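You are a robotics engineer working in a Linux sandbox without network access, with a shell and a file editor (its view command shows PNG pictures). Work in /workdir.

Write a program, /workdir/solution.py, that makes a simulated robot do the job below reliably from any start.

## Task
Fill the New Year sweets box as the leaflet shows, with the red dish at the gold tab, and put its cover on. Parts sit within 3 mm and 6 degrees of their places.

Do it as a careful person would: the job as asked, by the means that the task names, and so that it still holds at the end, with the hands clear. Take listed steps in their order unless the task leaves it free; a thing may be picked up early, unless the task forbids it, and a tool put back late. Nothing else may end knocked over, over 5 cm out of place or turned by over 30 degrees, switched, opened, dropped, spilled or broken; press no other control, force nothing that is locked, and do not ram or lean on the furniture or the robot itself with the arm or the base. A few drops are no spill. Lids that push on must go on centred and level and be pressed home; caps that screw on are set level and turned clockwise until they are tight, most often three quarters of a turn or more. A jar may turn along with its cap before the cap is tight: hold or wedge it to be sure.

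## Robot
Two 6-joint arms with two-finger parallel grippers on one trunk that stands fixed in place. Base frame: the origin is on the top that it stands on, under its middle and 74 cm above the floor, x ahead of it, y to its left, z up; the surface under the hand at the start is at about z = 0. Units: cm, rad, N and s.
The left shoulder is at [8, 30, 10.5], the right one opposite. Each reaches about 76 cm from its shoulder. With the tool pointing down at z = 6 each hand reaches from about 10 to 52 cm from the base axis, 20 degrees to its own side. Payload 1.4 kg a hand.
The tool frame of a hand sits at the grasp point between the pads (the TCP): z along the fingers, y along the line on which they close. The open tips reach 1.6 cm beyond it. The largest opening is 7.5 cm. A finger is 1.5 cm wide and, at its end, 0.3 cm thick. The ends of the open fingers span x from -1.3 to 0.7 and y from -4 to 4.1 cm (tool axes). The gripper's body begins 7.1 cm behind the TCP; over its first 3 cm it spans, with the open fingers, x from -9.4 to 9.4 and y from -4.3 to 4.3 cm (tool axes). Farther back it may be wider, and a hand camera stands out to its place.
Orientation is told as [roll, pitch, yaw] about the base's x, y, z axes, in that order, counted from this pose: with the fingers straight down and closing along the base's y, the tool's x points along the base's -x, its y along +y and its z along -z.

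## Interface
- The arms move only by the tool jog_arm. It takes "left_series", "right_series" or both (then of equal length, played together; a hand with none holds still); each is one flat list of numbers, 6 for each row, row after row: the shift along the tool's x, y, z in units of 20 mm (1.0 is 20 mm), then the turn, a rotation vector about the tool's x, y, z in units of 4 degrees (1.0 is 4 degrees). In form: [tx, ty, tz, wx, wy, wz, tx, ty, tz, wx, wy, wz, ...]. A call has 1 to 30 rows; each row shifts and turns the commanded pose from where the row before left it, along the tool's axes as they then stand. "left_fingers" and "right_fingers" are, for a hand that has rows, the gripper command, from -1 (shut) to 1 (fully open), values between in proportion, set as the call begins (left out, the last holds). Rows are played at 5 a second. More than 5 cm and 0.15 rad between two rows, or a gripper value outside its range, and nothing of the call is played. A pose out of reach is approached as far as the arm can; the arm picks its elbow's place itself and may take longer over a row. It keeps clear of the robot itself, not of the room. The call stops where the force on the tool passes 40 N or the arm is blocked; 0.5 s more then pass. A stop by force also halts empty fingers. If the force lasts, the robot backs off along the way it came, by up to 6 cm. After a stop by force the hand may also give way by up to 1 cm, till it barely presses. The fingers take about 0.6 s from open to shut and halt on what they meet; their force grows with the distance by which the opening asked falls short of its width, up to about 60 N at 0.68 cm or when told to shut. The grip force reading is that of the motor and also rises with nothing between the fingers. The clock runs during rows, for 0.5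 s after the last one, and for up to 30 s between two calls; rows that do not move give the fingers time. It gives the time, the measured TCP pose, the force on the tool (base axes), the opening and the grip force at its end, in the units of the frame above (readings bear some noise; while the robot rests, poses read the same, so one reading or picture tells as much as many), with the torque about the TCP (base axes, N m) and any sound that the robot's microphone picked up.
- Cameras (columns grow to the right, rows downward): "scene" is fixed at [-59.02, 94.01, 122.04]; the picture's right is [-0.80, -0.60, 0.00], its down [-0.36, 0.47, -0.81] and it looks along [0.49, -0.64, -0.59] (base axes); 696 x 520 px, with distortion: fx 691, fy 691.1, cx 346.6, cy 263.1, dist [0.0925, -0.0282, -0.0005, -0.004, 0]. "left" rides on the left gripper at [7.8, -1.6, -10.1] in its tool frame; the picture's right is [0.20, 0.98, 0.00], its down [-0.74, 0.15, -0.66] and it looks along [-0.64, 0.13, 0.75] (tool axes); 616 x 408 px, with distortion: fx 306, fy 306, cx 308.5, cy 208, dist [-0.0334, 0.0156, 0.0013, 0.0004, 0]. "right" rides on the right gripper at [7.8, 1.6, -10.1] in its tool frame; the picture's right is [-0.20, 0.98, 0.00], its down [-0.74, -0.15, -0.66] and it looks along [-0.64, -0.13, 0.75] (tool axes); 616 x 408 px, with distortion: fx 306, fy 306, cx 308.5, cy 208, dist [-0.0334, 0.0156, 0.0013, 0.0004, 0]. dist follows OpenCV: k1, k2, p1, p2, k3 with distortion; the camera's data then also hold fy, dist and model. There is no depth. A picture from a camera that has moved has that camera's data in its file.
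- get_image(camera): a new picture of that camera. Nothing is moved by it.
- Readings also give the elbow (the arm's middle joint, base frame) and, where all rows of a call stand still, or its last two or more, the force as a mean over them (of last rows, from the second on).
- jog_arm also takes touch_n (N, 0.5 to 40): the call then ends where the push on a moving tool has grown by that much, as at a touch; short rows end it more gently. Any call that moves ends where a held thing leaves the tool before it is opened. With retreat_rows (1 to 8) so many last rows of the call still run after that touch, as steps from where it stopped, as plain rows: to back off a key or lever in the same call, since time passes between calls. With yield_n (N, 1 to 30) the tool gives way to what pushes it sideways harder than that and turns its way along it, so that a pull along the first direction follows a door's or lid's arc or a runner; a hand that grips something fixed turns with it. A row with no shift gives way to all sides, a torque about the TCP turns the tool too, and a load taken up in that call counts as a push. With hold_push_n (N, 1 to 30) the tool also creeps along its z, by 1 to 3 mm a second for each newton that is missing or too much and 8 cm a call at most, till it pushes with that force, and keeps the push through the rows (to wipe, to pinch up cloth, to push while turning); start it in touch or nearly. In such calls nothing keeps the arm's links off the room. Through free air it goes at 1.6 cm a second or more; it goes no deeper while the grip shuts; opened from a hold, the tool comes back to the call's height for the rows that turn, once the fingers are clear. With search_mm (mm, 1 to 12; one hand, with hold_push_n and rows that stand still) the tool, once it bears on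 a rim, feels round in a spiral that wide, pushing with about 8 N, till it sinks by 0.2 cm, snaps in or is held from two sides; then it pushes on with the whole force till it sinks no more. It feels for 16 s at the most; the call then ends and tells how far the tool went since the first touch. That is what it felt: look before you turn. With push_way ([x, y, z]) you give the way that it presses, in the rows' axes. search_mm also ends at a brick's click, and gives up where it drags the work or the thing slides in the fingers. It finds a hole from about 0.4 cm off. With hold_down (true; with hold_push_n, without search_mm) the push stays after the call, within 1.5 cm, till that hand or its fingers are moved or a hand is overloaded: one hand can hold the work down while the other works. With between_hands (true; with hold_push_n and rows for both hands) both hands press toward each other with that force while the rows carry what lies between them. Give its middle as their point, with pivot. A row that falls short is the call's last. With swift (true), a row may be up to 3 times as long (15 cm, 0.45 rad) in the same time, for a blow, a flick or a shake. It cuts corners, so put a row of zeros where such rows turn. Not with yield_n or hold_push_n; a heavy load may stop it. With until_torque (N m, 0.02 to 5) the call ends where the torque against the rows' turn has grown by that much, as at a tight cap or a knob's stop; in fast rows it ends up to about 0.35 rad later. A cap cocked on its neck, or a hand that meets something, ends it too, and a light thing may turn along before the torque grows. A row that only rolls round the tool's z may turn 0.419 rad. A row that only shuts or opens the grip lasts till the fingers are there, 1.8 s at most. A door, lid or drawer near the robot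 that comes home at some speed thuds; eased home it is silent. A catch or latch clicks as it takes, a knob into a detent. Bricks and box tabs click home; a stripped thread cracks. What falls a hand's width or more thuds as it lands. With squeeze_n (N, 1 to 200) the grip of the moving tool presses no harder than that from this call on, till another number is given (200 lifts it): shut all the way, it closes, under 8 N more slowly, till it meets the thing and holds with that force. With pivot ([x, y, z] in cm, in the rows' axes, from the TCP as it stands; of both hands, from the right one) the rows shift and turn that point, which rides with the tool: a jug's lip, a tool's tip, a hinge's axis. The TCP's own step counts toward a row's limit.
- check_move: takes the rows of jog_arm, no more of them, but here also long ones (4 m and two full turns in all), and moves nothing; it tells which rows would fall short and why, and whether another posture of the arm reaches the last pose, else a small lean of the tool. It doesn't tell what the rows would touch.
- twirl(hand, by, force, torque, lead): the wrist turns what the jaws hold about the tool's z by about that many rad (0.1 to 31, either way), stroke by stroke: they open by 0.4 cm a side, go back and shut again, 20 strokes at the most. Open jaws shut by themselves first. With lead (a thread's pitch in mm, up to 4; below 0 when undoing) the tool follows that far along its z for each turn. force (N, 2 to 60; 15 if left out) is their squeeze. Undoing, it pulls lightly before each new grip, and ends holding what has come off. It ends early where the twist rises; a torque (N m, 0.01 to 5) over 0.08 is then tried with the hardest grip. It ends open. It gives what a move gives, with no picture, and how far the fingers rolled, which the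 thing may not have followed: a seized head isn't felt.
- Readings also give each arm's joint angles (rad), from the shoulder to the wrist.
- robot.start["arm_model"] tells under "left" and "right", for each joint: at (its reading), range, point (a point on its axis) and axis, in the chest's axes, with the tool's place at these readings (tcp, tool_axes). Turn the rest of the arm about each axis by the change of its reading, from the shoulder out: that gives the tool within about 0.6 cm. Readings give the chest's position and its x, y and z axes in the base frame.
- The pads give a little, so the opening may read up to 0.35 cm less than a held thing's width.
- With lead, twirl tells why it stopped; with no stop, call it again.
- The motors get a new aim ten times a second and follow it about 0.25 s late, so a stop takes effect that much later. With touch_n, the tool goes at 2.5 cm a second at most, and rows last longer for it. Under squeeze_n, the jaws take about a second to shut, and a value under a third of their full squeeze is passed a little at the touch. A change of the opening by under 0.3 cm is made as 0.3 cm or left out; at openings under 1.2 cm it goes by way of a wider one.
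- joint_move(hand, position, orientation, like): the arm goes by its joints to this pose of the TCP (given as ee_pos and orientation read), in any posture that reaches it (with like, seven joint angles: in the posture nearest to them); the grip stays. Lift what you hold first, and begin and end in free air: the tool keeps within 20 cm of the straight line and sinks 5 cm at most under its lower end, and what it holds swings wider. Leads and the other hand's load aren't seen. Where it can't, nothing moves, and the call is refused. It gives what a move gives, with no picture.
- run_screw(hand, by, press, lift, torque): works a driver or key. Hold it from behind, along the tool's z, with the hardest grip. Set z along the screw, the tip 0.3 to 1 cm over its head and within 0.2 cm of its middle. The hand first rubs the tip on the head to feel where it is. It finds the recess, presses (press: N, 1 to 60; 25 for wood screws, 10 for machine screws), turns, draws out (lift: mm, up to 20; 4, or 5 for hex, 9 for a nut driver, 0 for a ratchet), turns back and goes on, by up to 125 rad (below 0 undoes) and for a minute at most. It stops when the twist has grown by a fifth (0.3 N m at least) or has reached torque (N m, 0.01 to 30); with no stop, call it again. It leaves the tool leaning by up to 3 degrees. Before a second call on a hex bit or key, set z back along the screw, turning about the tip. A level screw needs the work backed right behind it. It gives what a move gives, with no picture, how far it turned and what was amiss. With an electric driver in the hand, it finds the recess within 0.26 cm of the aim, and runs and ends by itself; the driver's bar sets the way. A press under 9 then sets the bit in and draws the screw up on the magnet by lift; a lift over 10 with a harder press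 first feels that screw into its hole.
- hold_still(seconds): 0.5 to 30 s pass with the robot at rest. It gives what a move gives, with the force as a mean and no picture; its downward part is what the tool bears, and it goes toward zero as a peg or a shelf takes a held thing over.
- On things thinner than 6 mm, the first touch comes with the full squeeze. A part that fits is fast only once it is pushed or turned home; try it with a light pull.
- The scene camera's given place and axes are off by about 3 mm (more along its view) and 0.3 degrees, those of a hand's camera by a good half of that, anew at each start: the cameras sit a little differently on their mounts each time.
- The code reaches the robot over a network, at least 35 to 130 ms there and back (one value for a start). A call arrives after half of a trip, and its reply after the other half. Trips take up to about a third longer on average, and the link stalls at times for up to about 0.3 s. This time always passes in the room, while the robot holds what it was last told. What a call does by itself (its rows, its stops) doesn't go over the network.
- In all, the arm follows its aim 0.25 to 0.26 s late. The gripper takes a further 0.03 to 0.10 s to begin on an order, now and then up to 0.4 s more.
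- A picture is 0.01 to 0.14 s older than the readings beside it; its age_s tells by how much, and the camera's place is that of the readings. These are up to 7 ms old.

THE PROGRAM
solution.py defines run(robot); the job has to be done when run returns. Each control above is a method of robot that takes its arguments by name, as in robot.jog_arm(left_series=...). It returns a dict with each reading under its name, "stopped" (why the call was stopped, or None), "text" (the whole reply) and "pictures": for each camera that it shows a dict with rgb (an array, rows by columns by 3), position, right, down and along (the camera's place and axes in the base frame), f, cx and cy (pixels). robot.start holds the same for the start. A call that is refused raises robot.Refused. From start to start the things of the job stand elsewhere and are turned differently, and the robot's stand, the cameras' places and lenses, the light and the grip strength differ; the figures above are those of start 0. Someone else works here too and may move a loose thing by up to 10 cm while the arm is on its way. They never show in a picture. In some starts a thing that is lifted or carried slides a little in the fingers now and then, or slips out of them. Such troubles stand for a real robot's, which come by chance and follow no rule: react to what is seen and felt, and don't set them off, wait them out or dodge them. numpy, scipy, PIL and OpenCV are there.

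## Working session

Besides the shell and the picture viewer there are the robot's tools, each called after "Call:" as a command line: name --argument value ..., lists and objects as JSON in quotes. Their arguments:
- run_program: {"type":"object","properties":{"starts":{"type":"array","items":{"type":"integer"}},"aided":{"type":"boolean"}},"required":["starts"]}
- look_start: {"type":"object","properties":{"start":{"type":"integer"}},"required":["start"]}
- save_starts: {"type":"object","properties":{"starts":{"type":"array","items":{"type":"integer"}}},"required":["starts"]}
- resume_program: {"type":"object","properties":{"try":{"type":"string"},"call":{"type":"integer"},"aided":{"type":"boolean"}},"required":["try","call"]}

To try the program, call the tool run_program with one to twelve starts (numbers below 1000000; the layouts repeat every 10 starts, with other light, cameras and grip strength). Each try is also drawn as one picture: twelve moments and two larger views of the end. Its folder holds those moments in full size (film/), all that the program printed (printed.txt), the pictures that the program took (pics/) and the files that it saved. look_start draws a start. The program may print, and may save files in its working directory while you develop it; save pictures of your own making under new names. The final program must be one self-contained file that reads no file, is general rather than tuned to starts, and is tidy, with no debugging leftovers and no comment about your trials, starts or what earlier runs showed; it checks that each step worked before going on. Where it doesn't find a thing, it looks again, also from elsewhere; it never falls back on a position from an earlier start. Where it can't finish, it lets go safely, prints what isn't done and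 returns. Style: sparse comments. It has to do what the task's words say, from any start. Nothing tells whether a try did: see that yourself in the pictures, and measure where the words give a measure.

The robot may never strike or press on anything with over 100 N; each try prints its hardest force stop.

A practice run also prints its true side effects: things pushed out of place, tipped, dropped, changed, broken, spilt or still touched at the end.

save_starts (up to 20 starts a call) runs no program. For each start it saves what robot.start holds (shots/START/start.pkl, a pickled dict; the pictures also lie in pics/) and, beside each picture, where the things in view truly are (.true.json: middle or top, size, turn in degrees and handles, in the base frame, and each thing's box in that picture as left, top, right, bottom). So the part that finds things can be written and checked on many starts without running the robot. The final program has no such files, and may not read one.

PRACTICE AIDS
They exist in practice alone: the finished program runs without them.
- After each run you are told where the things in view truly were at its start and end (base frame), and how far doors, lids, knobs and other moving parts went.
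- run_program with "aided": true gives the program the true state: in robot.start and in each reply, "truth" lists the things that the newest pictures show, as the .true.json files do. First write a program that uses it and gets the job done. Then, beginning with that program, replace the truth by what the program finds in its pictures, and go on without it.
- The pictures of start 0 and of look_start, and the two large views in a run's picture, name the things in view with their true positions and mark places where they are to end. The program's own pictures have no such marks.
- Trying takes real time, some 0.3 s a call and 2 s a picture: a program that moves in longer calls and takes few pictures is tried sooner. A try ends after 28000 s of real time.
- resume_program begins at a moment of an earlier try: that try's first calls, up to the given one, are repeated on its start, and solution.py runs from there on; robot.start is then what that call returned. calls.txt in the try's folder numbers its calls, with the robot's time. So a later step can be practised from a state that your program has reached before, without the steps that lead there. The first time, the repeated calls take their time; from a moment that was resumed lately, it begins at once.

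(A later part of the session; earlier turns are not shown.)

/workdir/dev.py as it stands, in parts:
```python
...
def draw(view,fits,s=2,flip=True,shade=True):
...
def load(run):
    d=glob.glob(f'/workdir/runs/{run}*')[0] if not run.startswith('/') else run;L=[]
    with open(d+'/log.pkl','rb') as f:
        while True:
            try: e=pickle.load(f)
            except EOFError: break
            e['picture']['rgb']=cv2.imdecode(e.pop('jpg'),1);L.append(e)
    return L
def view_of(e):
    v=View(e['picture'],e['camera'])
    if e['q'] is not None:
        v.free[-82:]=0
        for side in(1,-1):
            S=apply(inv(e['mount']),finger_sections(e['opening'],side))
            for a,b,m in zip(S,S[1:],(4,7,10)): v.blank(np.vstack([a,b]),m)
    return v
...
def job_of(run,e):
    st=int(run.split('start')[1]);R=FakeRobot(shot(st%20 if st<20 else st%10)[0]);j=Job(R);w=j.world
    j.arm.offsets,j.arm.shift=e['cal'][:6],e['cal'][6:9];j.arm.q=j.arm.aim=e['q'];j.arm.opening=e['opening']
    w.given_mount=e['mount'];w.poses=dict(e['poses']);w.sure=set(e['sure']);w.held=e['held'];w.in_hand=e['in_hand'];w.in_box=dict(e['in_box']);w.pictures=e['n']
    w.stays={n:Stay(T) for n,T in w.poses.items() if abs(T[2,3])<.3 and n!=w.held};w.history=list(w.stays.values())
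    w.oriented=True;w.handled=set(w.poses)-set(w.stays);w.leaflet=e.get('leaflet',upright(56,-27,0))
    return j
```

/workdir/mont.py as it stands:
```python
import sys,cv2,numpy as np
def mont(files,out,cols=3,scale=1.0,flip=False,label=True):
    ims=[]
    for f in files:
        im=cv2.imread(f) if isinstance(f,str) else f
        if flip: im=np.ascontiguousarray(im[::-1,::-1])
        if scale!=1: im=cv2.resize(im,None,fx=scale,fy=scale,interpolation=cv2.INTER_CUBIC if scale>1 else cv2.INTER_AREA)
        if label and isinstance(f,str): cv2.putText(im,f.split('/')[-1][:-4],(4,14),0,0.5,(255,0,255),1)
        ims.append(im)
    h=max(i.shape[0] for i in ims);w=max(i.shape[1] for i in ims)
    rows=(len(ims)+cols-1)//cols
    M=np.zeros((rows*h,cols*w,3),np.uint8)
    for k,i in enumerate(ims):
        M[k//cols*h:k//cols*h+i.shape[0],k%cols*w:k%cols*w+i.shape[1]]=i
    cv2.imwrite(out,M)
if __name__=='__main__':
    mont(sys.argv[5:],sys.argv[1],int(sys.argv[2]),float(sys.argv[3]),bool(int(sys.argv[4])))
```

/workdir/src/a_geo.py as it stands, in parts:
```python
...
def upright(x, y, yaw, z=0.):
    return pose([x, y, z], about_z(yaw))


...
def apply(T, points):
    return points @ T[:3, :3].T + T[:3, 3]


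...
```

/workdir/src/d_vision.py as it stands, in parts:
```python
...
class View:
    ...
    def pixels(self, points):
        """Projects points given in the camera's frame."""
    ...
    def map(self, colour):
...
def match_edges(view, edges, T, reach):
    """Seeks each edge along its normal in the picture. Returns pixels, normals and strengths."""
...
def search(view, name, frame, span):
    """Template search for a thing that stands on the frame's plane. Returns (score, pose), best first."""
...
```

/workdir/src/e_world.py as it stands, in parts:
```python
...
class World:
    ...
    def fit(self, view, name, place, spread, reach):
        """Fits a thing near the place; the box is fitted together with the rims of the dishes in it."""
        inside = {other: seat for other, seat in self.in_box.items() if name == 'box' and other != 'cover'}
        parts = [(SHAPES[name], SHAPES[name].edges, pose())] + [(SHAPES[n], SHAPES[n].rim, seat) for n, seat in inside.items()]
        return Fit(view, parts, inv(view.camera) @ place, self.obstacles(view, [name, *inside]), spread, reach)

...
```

```bash
cd /workdir; grep -n "" runs/017_start29/debug.txt | sed -n '/STATE cover/,$p' | grep -v "  arrive\|  lower" | cut -c1-170 | head -90; python3 show.py 017_start31 8 11 16 17
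```

```text
335:STATE cover clock 369.7 pictures 71
336:plan cover 6 direct 1.96
337:LOOK 72 t 377.0 tcp [35.34 13.41 12.76] cover:0.75/124
338:pick cover [-0.04 -0.14  0.11 -0.01 -0.01 -0.  ] grasp [0.3  0.53 8.12] 36.0 lean 0.8
343:gripped 2.51 56.6 [-0.6, -0.8, 1.4] [ 1.04 -0.57  0.95]
344:  follow cover ['0.53/74', '0.53/74', '0.51/71']
345:LOOK 73 t 387.0 tcp [35.32 12.72 14.44] cover:0.53/74
346:in hand [1.35 1.47 3.77] [-0.49 -0.11 -0.  ] 2.51
347:DROP at [ 28.65 -18.14  14.7 ]
348:SLIPPED cover it has slipped out of the fingers
349:  as seated cover 0.11/16 0.09/13
350:  sought cover ['0.09/13', '0.33/52', '0.15/21', '0.22/20', '0.13/19', '0.16/18', '0.20/31']
351:LOOK 74 t 401.9 tcp [ 25.17 -24.71  18.74] 
352:  as seated cover 0.13/19 0.11/20
353:  sought cover ['0.11/20', '0.35/55', '0.15/22', '0.40/26', '0.37/57', '0.12/20', '0.22/37', '0.81/127']
354:seated? cover [-0.12  6.26  7.81] [-5.79  0.71 -0.  ]
355:LOOK 75 t 408.1 tcp [ 22.41 -18.25  18.79] cover:0.81/127
356:plan cover 10 direct 1.73
357:  as seated cover 0.11/16 0.84/119
358:seated? cover [0.79 5.51 7.19] [-6.35  0.14  0.  ]
359:LOOK 76 t 415.3 tcp [ 27.56 -18.89  14.78] box:0.53/272 cover:0.84/119
360:pick cover [ 0.05  0.08 -0.06 -0.   -0.   -0.  ] grasp [-0.31 -0.26  8.11] 20.0 lean 6.09
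365:gripped 2.54 57.1 [-0.1, 0.7, 0.5] [ 1.36 -0.07  1.18]
366:STOP stopped in row 9 (right hand): the held thing left the tool; the commanded pose is now the measured one [] [ 27.78 -19.2   16.84] 0.0
367:SLIPPED cover it has slipped out of the fingers
368:  as seated cover 0.17/24 0.07/8
369:  sought cover ['0.07/8', '0.30/48', '0.17/25', '0.12/19', '0.15/17', '0.10/15', '0.20/30', '0.31/50', '0.78/114']
370:seated? cover [-1.84  3.74  7.77] [-5.64 -3.19 -0.  ]
371:LOOK 77 t 429.1 tcp [ 25.12 -24.63  18.7 ] cover:0.78/114
372:plan cover 10 direct 1.69
373:  as seated cover 0.20/28 0.84/116
374:seated? cover [-3.08  5.49  7.65] [-5.5  -3.11  0.  ]
375:LOOK 78 t 434.9 tcp [ 27.05 -18.96  14.61] cover:0.84/116
376:pick cover [-0.12  0.17  0.01  0.    0.    0.  ] grasp [-0.13 -0.22  8.03] 10.0 lean 6.32
381:gripped 2.51 56.6 [-1.0, 0.5, 1.9] [ 0.2  -0.43 -0.56]
382:  follow cover ['0.67/87']
383:LOOK 79 t 445.6 tcp [ 27.02 -19.27  16.44] cover:0.67/87
384:in hand [-0.42 -0.23  0.61] [ 0.09 -0.1  -0.  ] 2.51
385:  follow cover ['0.65/86']
386:  sought box ['0.52/306', '0.04/25', '0.03/23', '0.03/18', '0.02/14', '0.02/17', '0.52/303', '0.51/298']
387:LOOK 80 t 449.3 tcp [ 27.74 -20.38  15.19] cover:0.65/86 box:0.52/306
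391:  follow cover ['0.61/80', '0.58/77', '0.57/74']
392:  sought box ['0.49/292', '0.06/38', '0.04/28', '0.03/18', '0.04/27', '0.02/15', '0.48/286', '0.49/288']
393:LOOK 81 t 455.1 tcp [ 27.85 -20.4   12.69] cover:0.61/80
394:  follow cover ['0.60/79', '0.61/80', '0.55/72']
395:  sought box ['0.50/293', '0.06/35', '0.04/24', '0.03/19', '0.04/24', '0.03/18', '0.48/283', '0.47/279']
396:LOOK 82 t 455.1 tcp [ 27.85 -20.4   12.69] cover:0.61/80
397:TROUBLE cover it or the box does not show
398:DROP at [ 29.36 -27.67  14.41]
399:  sought cover ['0.00/0']
400:LOOK 83 t 471.4 tcp [ 18.82 -43.39  18.36] 
401:  sought cover ['0.05/7']
402:LOOK 84 t 474.8 tcp [ 17.33 -46.89  18.63] 
403:  sought cover ['0.00/0']
404:LOOK 85 t 480.5 tcp [ 22.53 -42.19  18.55] 
405:  sought cover ['0.06/9']
406:LOOK 86 t 487.5 tcp [ 19.04 -49.63  19.05] 
407:  sought cover ['0.02/4']
408:LOOK 87 t 497.0 tcp [ 25.11 -44.14  18.82] 
409:  sought cover ['0.10/18', '0.29/37', '0.16/25', '0.18/17', '0.24/40', '0.20/35', '0.67/115', '0.15/25', '0.18/28']
410:LOOK 89 t 506.3 tcp [ 29.97 -33.25  14.31] box:0.54/228 cover:0.67/115
411:plan cover 10 direct 1.69
412:LOOK 90 t 512.1 tcp [ 29.28 -30.33  14.9 ] box:0.72/169 cover:0.78/142
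413:pick cover [ 0.1   0.02  0.06  0.   -0.   -0.  ] grasp [-0.31  0.26  8.11] 20.0 lean 12.54
417:gripped 2.51 57.3 [-0.9, -0.2, 1.4] [ 0.72 -1.26  1.9 ]
418:  follow cover ['0.69/91']
419:LOOK 91 t 520.8 tcp [ 28.92 -29.48  17.73] cover:0.69/91 box:0.81/195
420:in hand [0.08 0.09 0.42] [-0.09 -0.15  0.  ] 2.51
421:  follow cover ['0.77/102']
422:  sought box ['0.51/296', '0.02/15', '0.03/23', '0.03/20', '0.03/22', '0.03/18', '0.51/295']
423:LOOK 92 t 524.9 tcp [ 27.29 -20.78  14.94] cover:0.77/102 box:0.51/296
426:  follow cover ['0.71/94']
427:  sought box ['0.53/299', '0.05/27', '0.05/30', '0.03/21', '0.03/20', '0.03/17', '0.54/300']
428:LOOK 93 t 529.1 tcp [ 27.8  -20.34  13.06] cover:0.71/94 box:0.54/300
429:insert 4.8 0 [-0.03  1.52 37.  ] [ 0.81  0.34 -0.  ] 2.51
432:  follow cover ['0.71/76']
433:  sought box ['0.47/275', '0.02/12', '0.02/15', '0.02/11', '0.03/21', '0.02/11', '0.47/273']
434:LOOK 94 t 532.9 tcp [ 27.62 -20.41  11.71] cover:0.71/76
435:  follow cover ['0.75/80']
436:  sought box ['0.48/278', '0.01/10', '0.03/20', '0.02/11', '0.04/25', '0.02/11', '0.47/276']
437:LOOK 95 t 532.9 tcp [ 27.61 -20.41  11.7 ] cover:0.75/80
438:TROUBLE cover it or the box does not show
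439:DROP at [ 29.36 -26.85  13.94]
440:  sought cover ['0.00/0']
441:LOOK 96 t 549.4 tcp [ 22.11 -43.83  18.11] 
442:  sought cover ['0.05/6']
443:LOOK 97 t 553.0 tcp [ 20.94 -47.65  18.22] 
444:  sought cover ['0.00/0']
445:LOOK 98 t 558.5 tcp [ 25.74 -42.47  18.2 ] 
446:  sought cover ['0.06/8']
```

View /tmp/a.png

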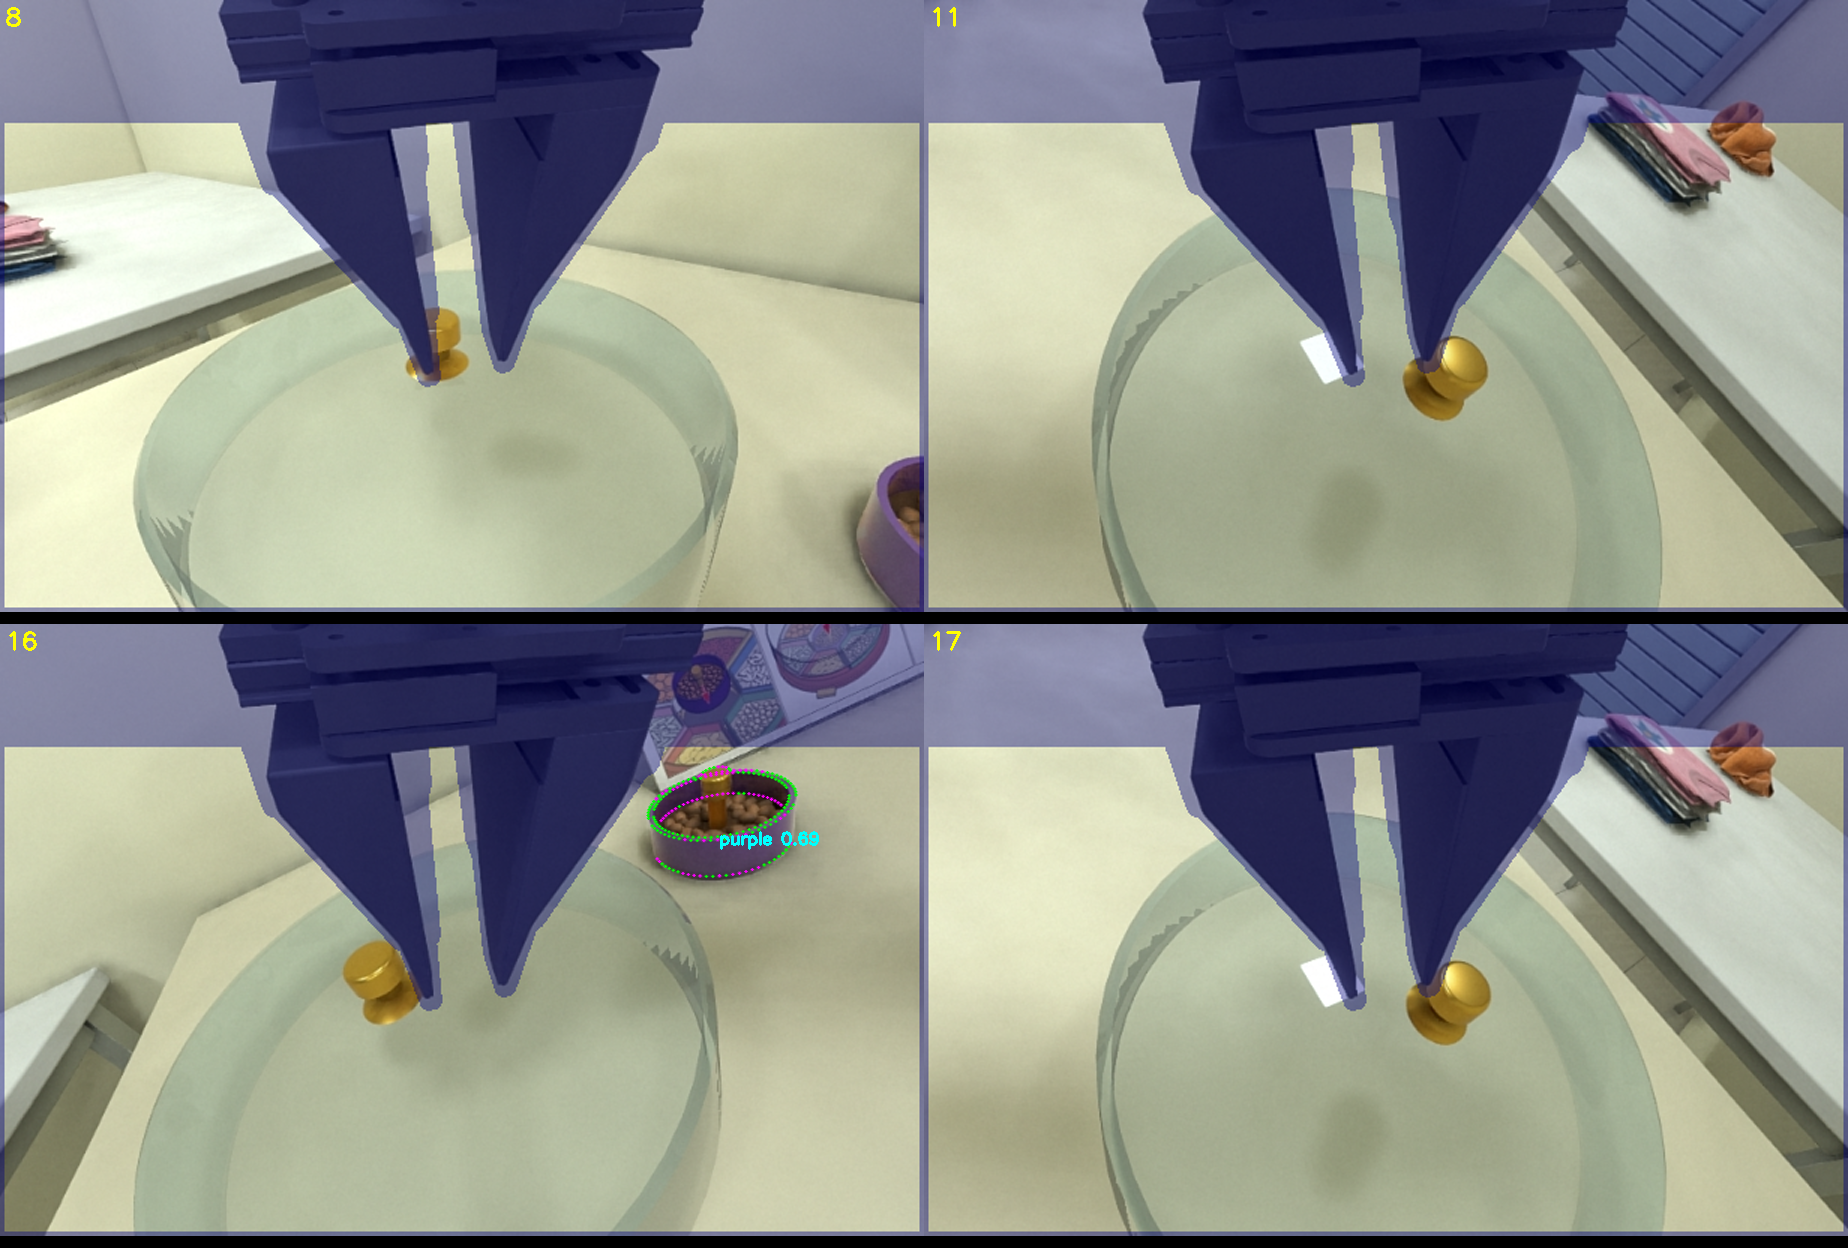

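```bash
cd /workdir; cat > t8.py <<'E'
from dev import *
ims=[]
for run,i in (('017_start31',8),('017_start31',11),('017_start33',10),('017_start33',13)):
    e=load(run)[i];j=job_of(run,e);w=j.world;v=view_of(e)
    centre=apply(v.camera,np.array([0,0,1.2*v.camera[2,3]]))[:2]
    S=search(v,'cover',upright(*centre,0),28)
    print(run,i,[(round(s,2),T[:2,3]) for s,T in S],e['poses']['cover'][:2,3])
    f=w.fit(v,'cover',S[0][1],(2,2,.6,.04,.04,.3),1.2);T=v.camera@f.pose;print(f.quality,f.count,T[:3,3],np.degrees(T[:2,2]))
    ims.append(draw(v,[f],1.2))
    g=v.map('glass');ims.append(np.ascontiguousarray(cv2.resize(cv2.cvtColor(((g+.05)*1500).clip(0,255).astype(np.uint8),cv2.COLOR_GRAY2BGR),None,fx=1.2,fy=1.2)[::-1,::-1]))
mont(ims,'/tmp/a.png',2)
E
python3 t8.py
```

```text
017_start31 8 [(0.78, array([41.82, 18.84]))] [41.2 18.2]
0.2514506769825919 39.0 [41.12 19.07  0.17] [ 0.44 -1.33]
017_start31 11 [(1.0, array([41.34, 20.16]))] [41.2 18.2]
0.38910256410256405 60.69999999999999 [41.24 19.33  0.4 ] [ 0.11 -0.91]
017_start33 10 [(0.71, array([36.3 , 13.12]))] [35.6  12.95]
0.2341343191620456 38.0 [35.83 14.14  0.18] [ 0.37 -0.41]
017_start33 13 [(0.86, array([36.28, 12.94]))] [35.6  12.95]
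0.43918918918918914 71.5 [35.54 14.02  0.4 ] [ 0.07 -0.73]
```

View /tmp/a.png

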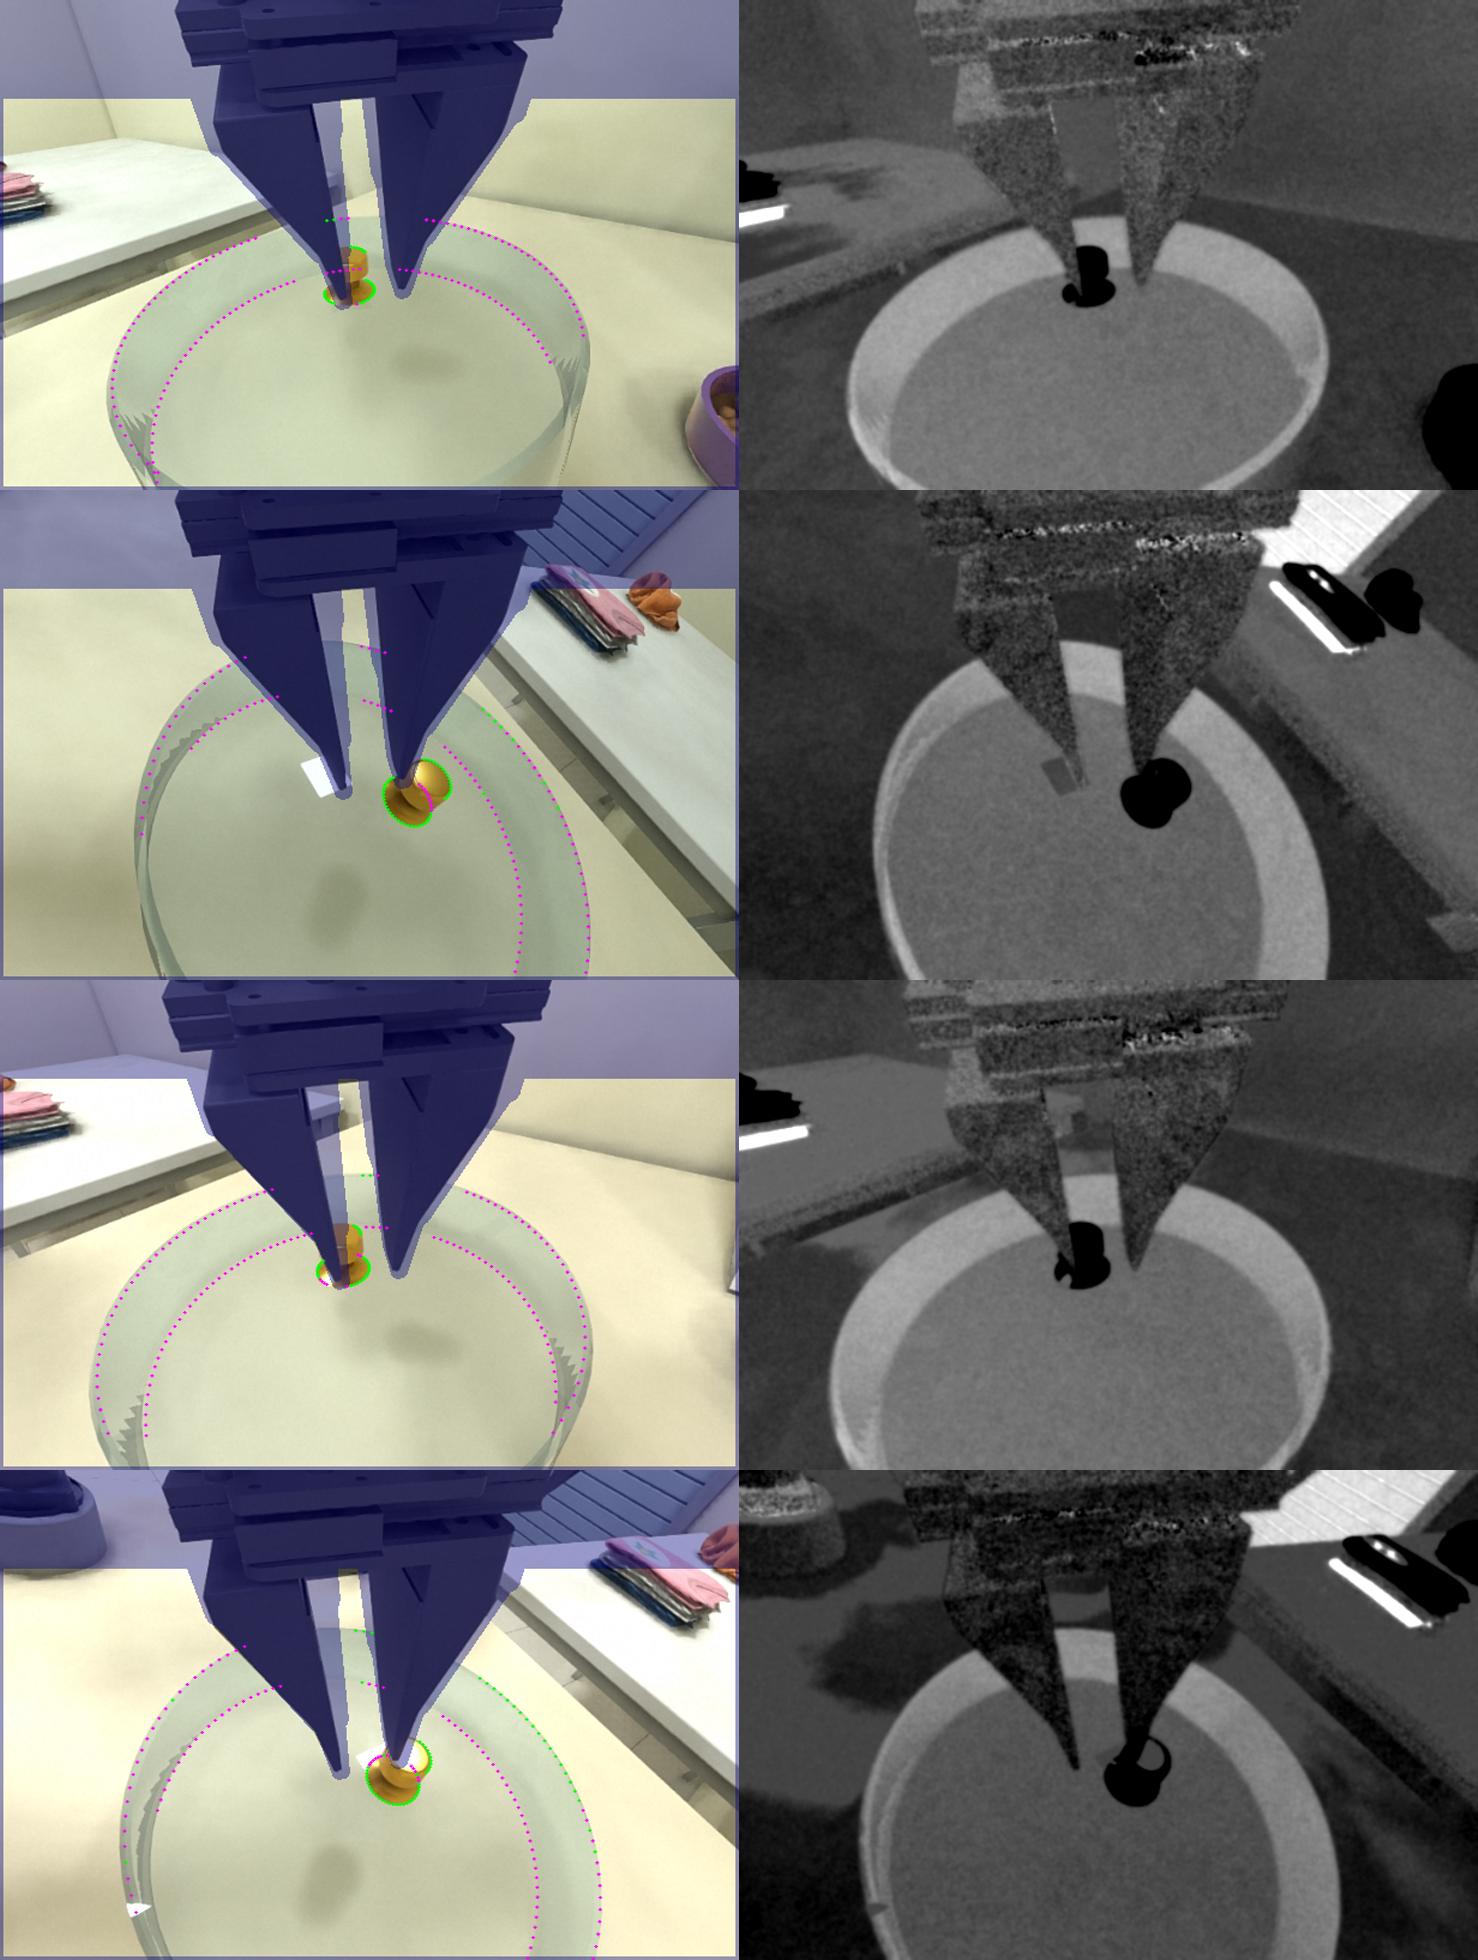

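```bash
cd /workdir; cat > t8.py <<'E'
from dev import *
for run,i in (('017_start31',8),('017_start33',10)):
    e=load(run)[i];j=job_of(run,e);w=j.world;v=view_of(e)
    centre=apply(v.camera,np.array([0,0,1.2*v.camera[2,3]]))[:2]
    P=search(v,'cover',upright(*centre,0),28)[0][1]
    for k in range(4):
        f=w.fit(v,'cover',P,(2,2,.6,.04,.04,.3),1.2);P=v.camera@f.pose;print(round(f.quality,2),round(f.count),P[:3,3],np.degrees(P[:2,2]))
    E=f.edges;q,n,s=match_edges(v,E,f.pose,10);d=((q-v.pixels(apply(f.pose,E['point'])))*n).sum(1)
    for z in(0,5.615):
        m=np.isclose(E['point'][:,2],z);print(z,d[m][::3].round(1),s[m][::3].round(2))
    g=v.map('glass');print(g[150,60:130:2].round(3))
E
python3 t8.py
```

```text
0.25 39 [41.12 19.07  0.17] [ 0.44 -1.33]
0.45 69 [41.15 19.11  0.13] [ 0.48 -1.34]
0.47 73 [41.1  19.05  0.19] [ 0.46 -1.29]
0.44 68 [41.12 19.07  0.16] [ 0.46 -1.31]
0 [ 1.4 -9.7  6.1  0.6  1.   1.1  0.9  0.4  1.3  2.2  2.1  4.3  4.   1.6  1.2  4.7  2.1  3.1  1.6  0.7  2.   1.9] [0.23 0.   0.3  0.19 0.1  0.18 0.23 0.16 0.19 0.22 0.17 0.05 0.02 0.1  0.11 0.01 0.01 0.17 0.13 0.09 0.11 0.09]
5.615 [ -0.3 -10.2  -0.9  -0.6  -0.9  -0.6  -0.7  -1.   -1.4  -1.7  -2.   -2.1  -5.3  -8.2  -4.8  -2.1  -1.7  -1.5  -1.2  -1.   -0.8  -0.5  -0.5 -10.2] [0.92 0.   0.73 0.84 0.77 0.93 1.   1.   1.   1.   1.   0.96 0.97 1.   0.99 0.92 1.   1.   1.   1.   1.   1.   0.97 0.  ]
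[-0.02 -0.02 -0.02 -0.01 -0.01 -0.02 -0.01 -0.01 -0.01 -0.02 -0.01 -0.02 -0.01 -0.01 -0.02 -0.02 -0.01 -0.01 -0.01 -0.01 -0.01 -0.01 -0.02 -0.01 -0.01 -0.02 -0.02 -0.02 -0.02 -0.02 -0.02 -0.02 -0.02 -0.02 -0.02]
0.23 38 [35.83 14.14  0.18] [ 0.37 -0.41]
0.24 39 [35.8  14.12  0.21] [ 0.42 -0.47]
0.39 63 [35.71 14.    0.33] [ 0.33 -0.48]
0.43 71 [35.7  14.    0.35] [ 0.37 -0.51]
0 [ 1.9 -9.7  0.8 -9.7  2.5  1.1  1.3  2.6  2.1  1.7  2.2  1.2  4.5  0.5  5.5  0.1 -0.1  2.9  2.7  3.4  1.7  2.   0.8] [0.15 0.   0.12 0.   0.17 0.27 0.13 0.19 0.26 0.09 0.21 0.03 0.03 0.04 0.06 0.14 0.08 0.   0.08 0.14 0.08 0.15 0.16]
5.615 [-9.7 -0.  -0.8 -0.2 -0.1 -0.3  0.1 -0.6 -0.9 -1.1 -1.3 -1.8 -0.8 -4.7 -6.6 -4.8 -1.1 -1.1 -0.9 -0.9 -0.5 -0.5 -0.3 -0.7 -0.2] [0.   0.82 1.   0.74 0.73 0.89 0.78 0.85 1.   1.   1.   0.9  0.75 1.   1.   0.92 0.48 0.99 1.   1.   1.   1.   1.   1.   1.  ]
[-0.01 -0.01 -0.01 -0.01 -0.02 -0.02 -0.02 -0.02 -0.02 -0.02 -0.02 -0.02 -0.02 -0.02 -0.02 -0.02 -0.01 -0.02 -0.02 -0.02 -0.02 -0.02 -0.02 -0.02 -0.02 -0.02 -0.02 -0.02 -0.02 -0.02 -0.02 -0.02 -0.01 -0.01 -0.01]
```

```bash
cd /workdir; cat > t8.py <<'E'
from dev import *
ims=[]
for run,i in (('017_start31',8),('017_start31',11)):
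    e=load(run)[i];j=job_of(run,e);w=j.world;v=view_of(e)
    centre=apply(v.camera,np.array([0,0,1.2*v.camera[2,3]]))[:2]
    P=search(v,'cover',upright(*centre,0),28)[0][1]
    for k in range(3):
        f=w.fit(v,'cover',P,(2,2,.6,.04,.04,.3),1.2);P=v.camera@f.pose
    print(round(f.quality,2),round(f.count),P[:3,3],np.degrees(P[:2,2]), {k:x for k,x in e['picture'].items() if k in('f','fy','cx','cy','dist')})
    g=((v.map('glass')+.05)*1800).clip(0,255).astype(np.uint8);v.picture['rgb']=np.dstack([g]*3)
    ims.append(draw(v,[f],2.6,shade=False)[300:])
mont(ims,'/tmp/a.png',1)
E
python3 t8.py
```

```text
0.47 73 [41.1  19.05  0.19] [ 0.46 -1.29] {'f': 306.0, 'cx': 308.5, 'cy': 208.0, 'fy': 306.0, 'dist': array([-0.03,  0.02,  0.  ,  0.  ,  0.  ])}
0.64 101 [41.26 19.26  0.49] [ 0.09 -1.  ] {'f': 306.0, 'cx': 308.5, 'cy': 208.0, 'fy': 306.0, 'dist': array([-0.03,  0.02,  0.  ,  0.  ,  0.  ])}
```

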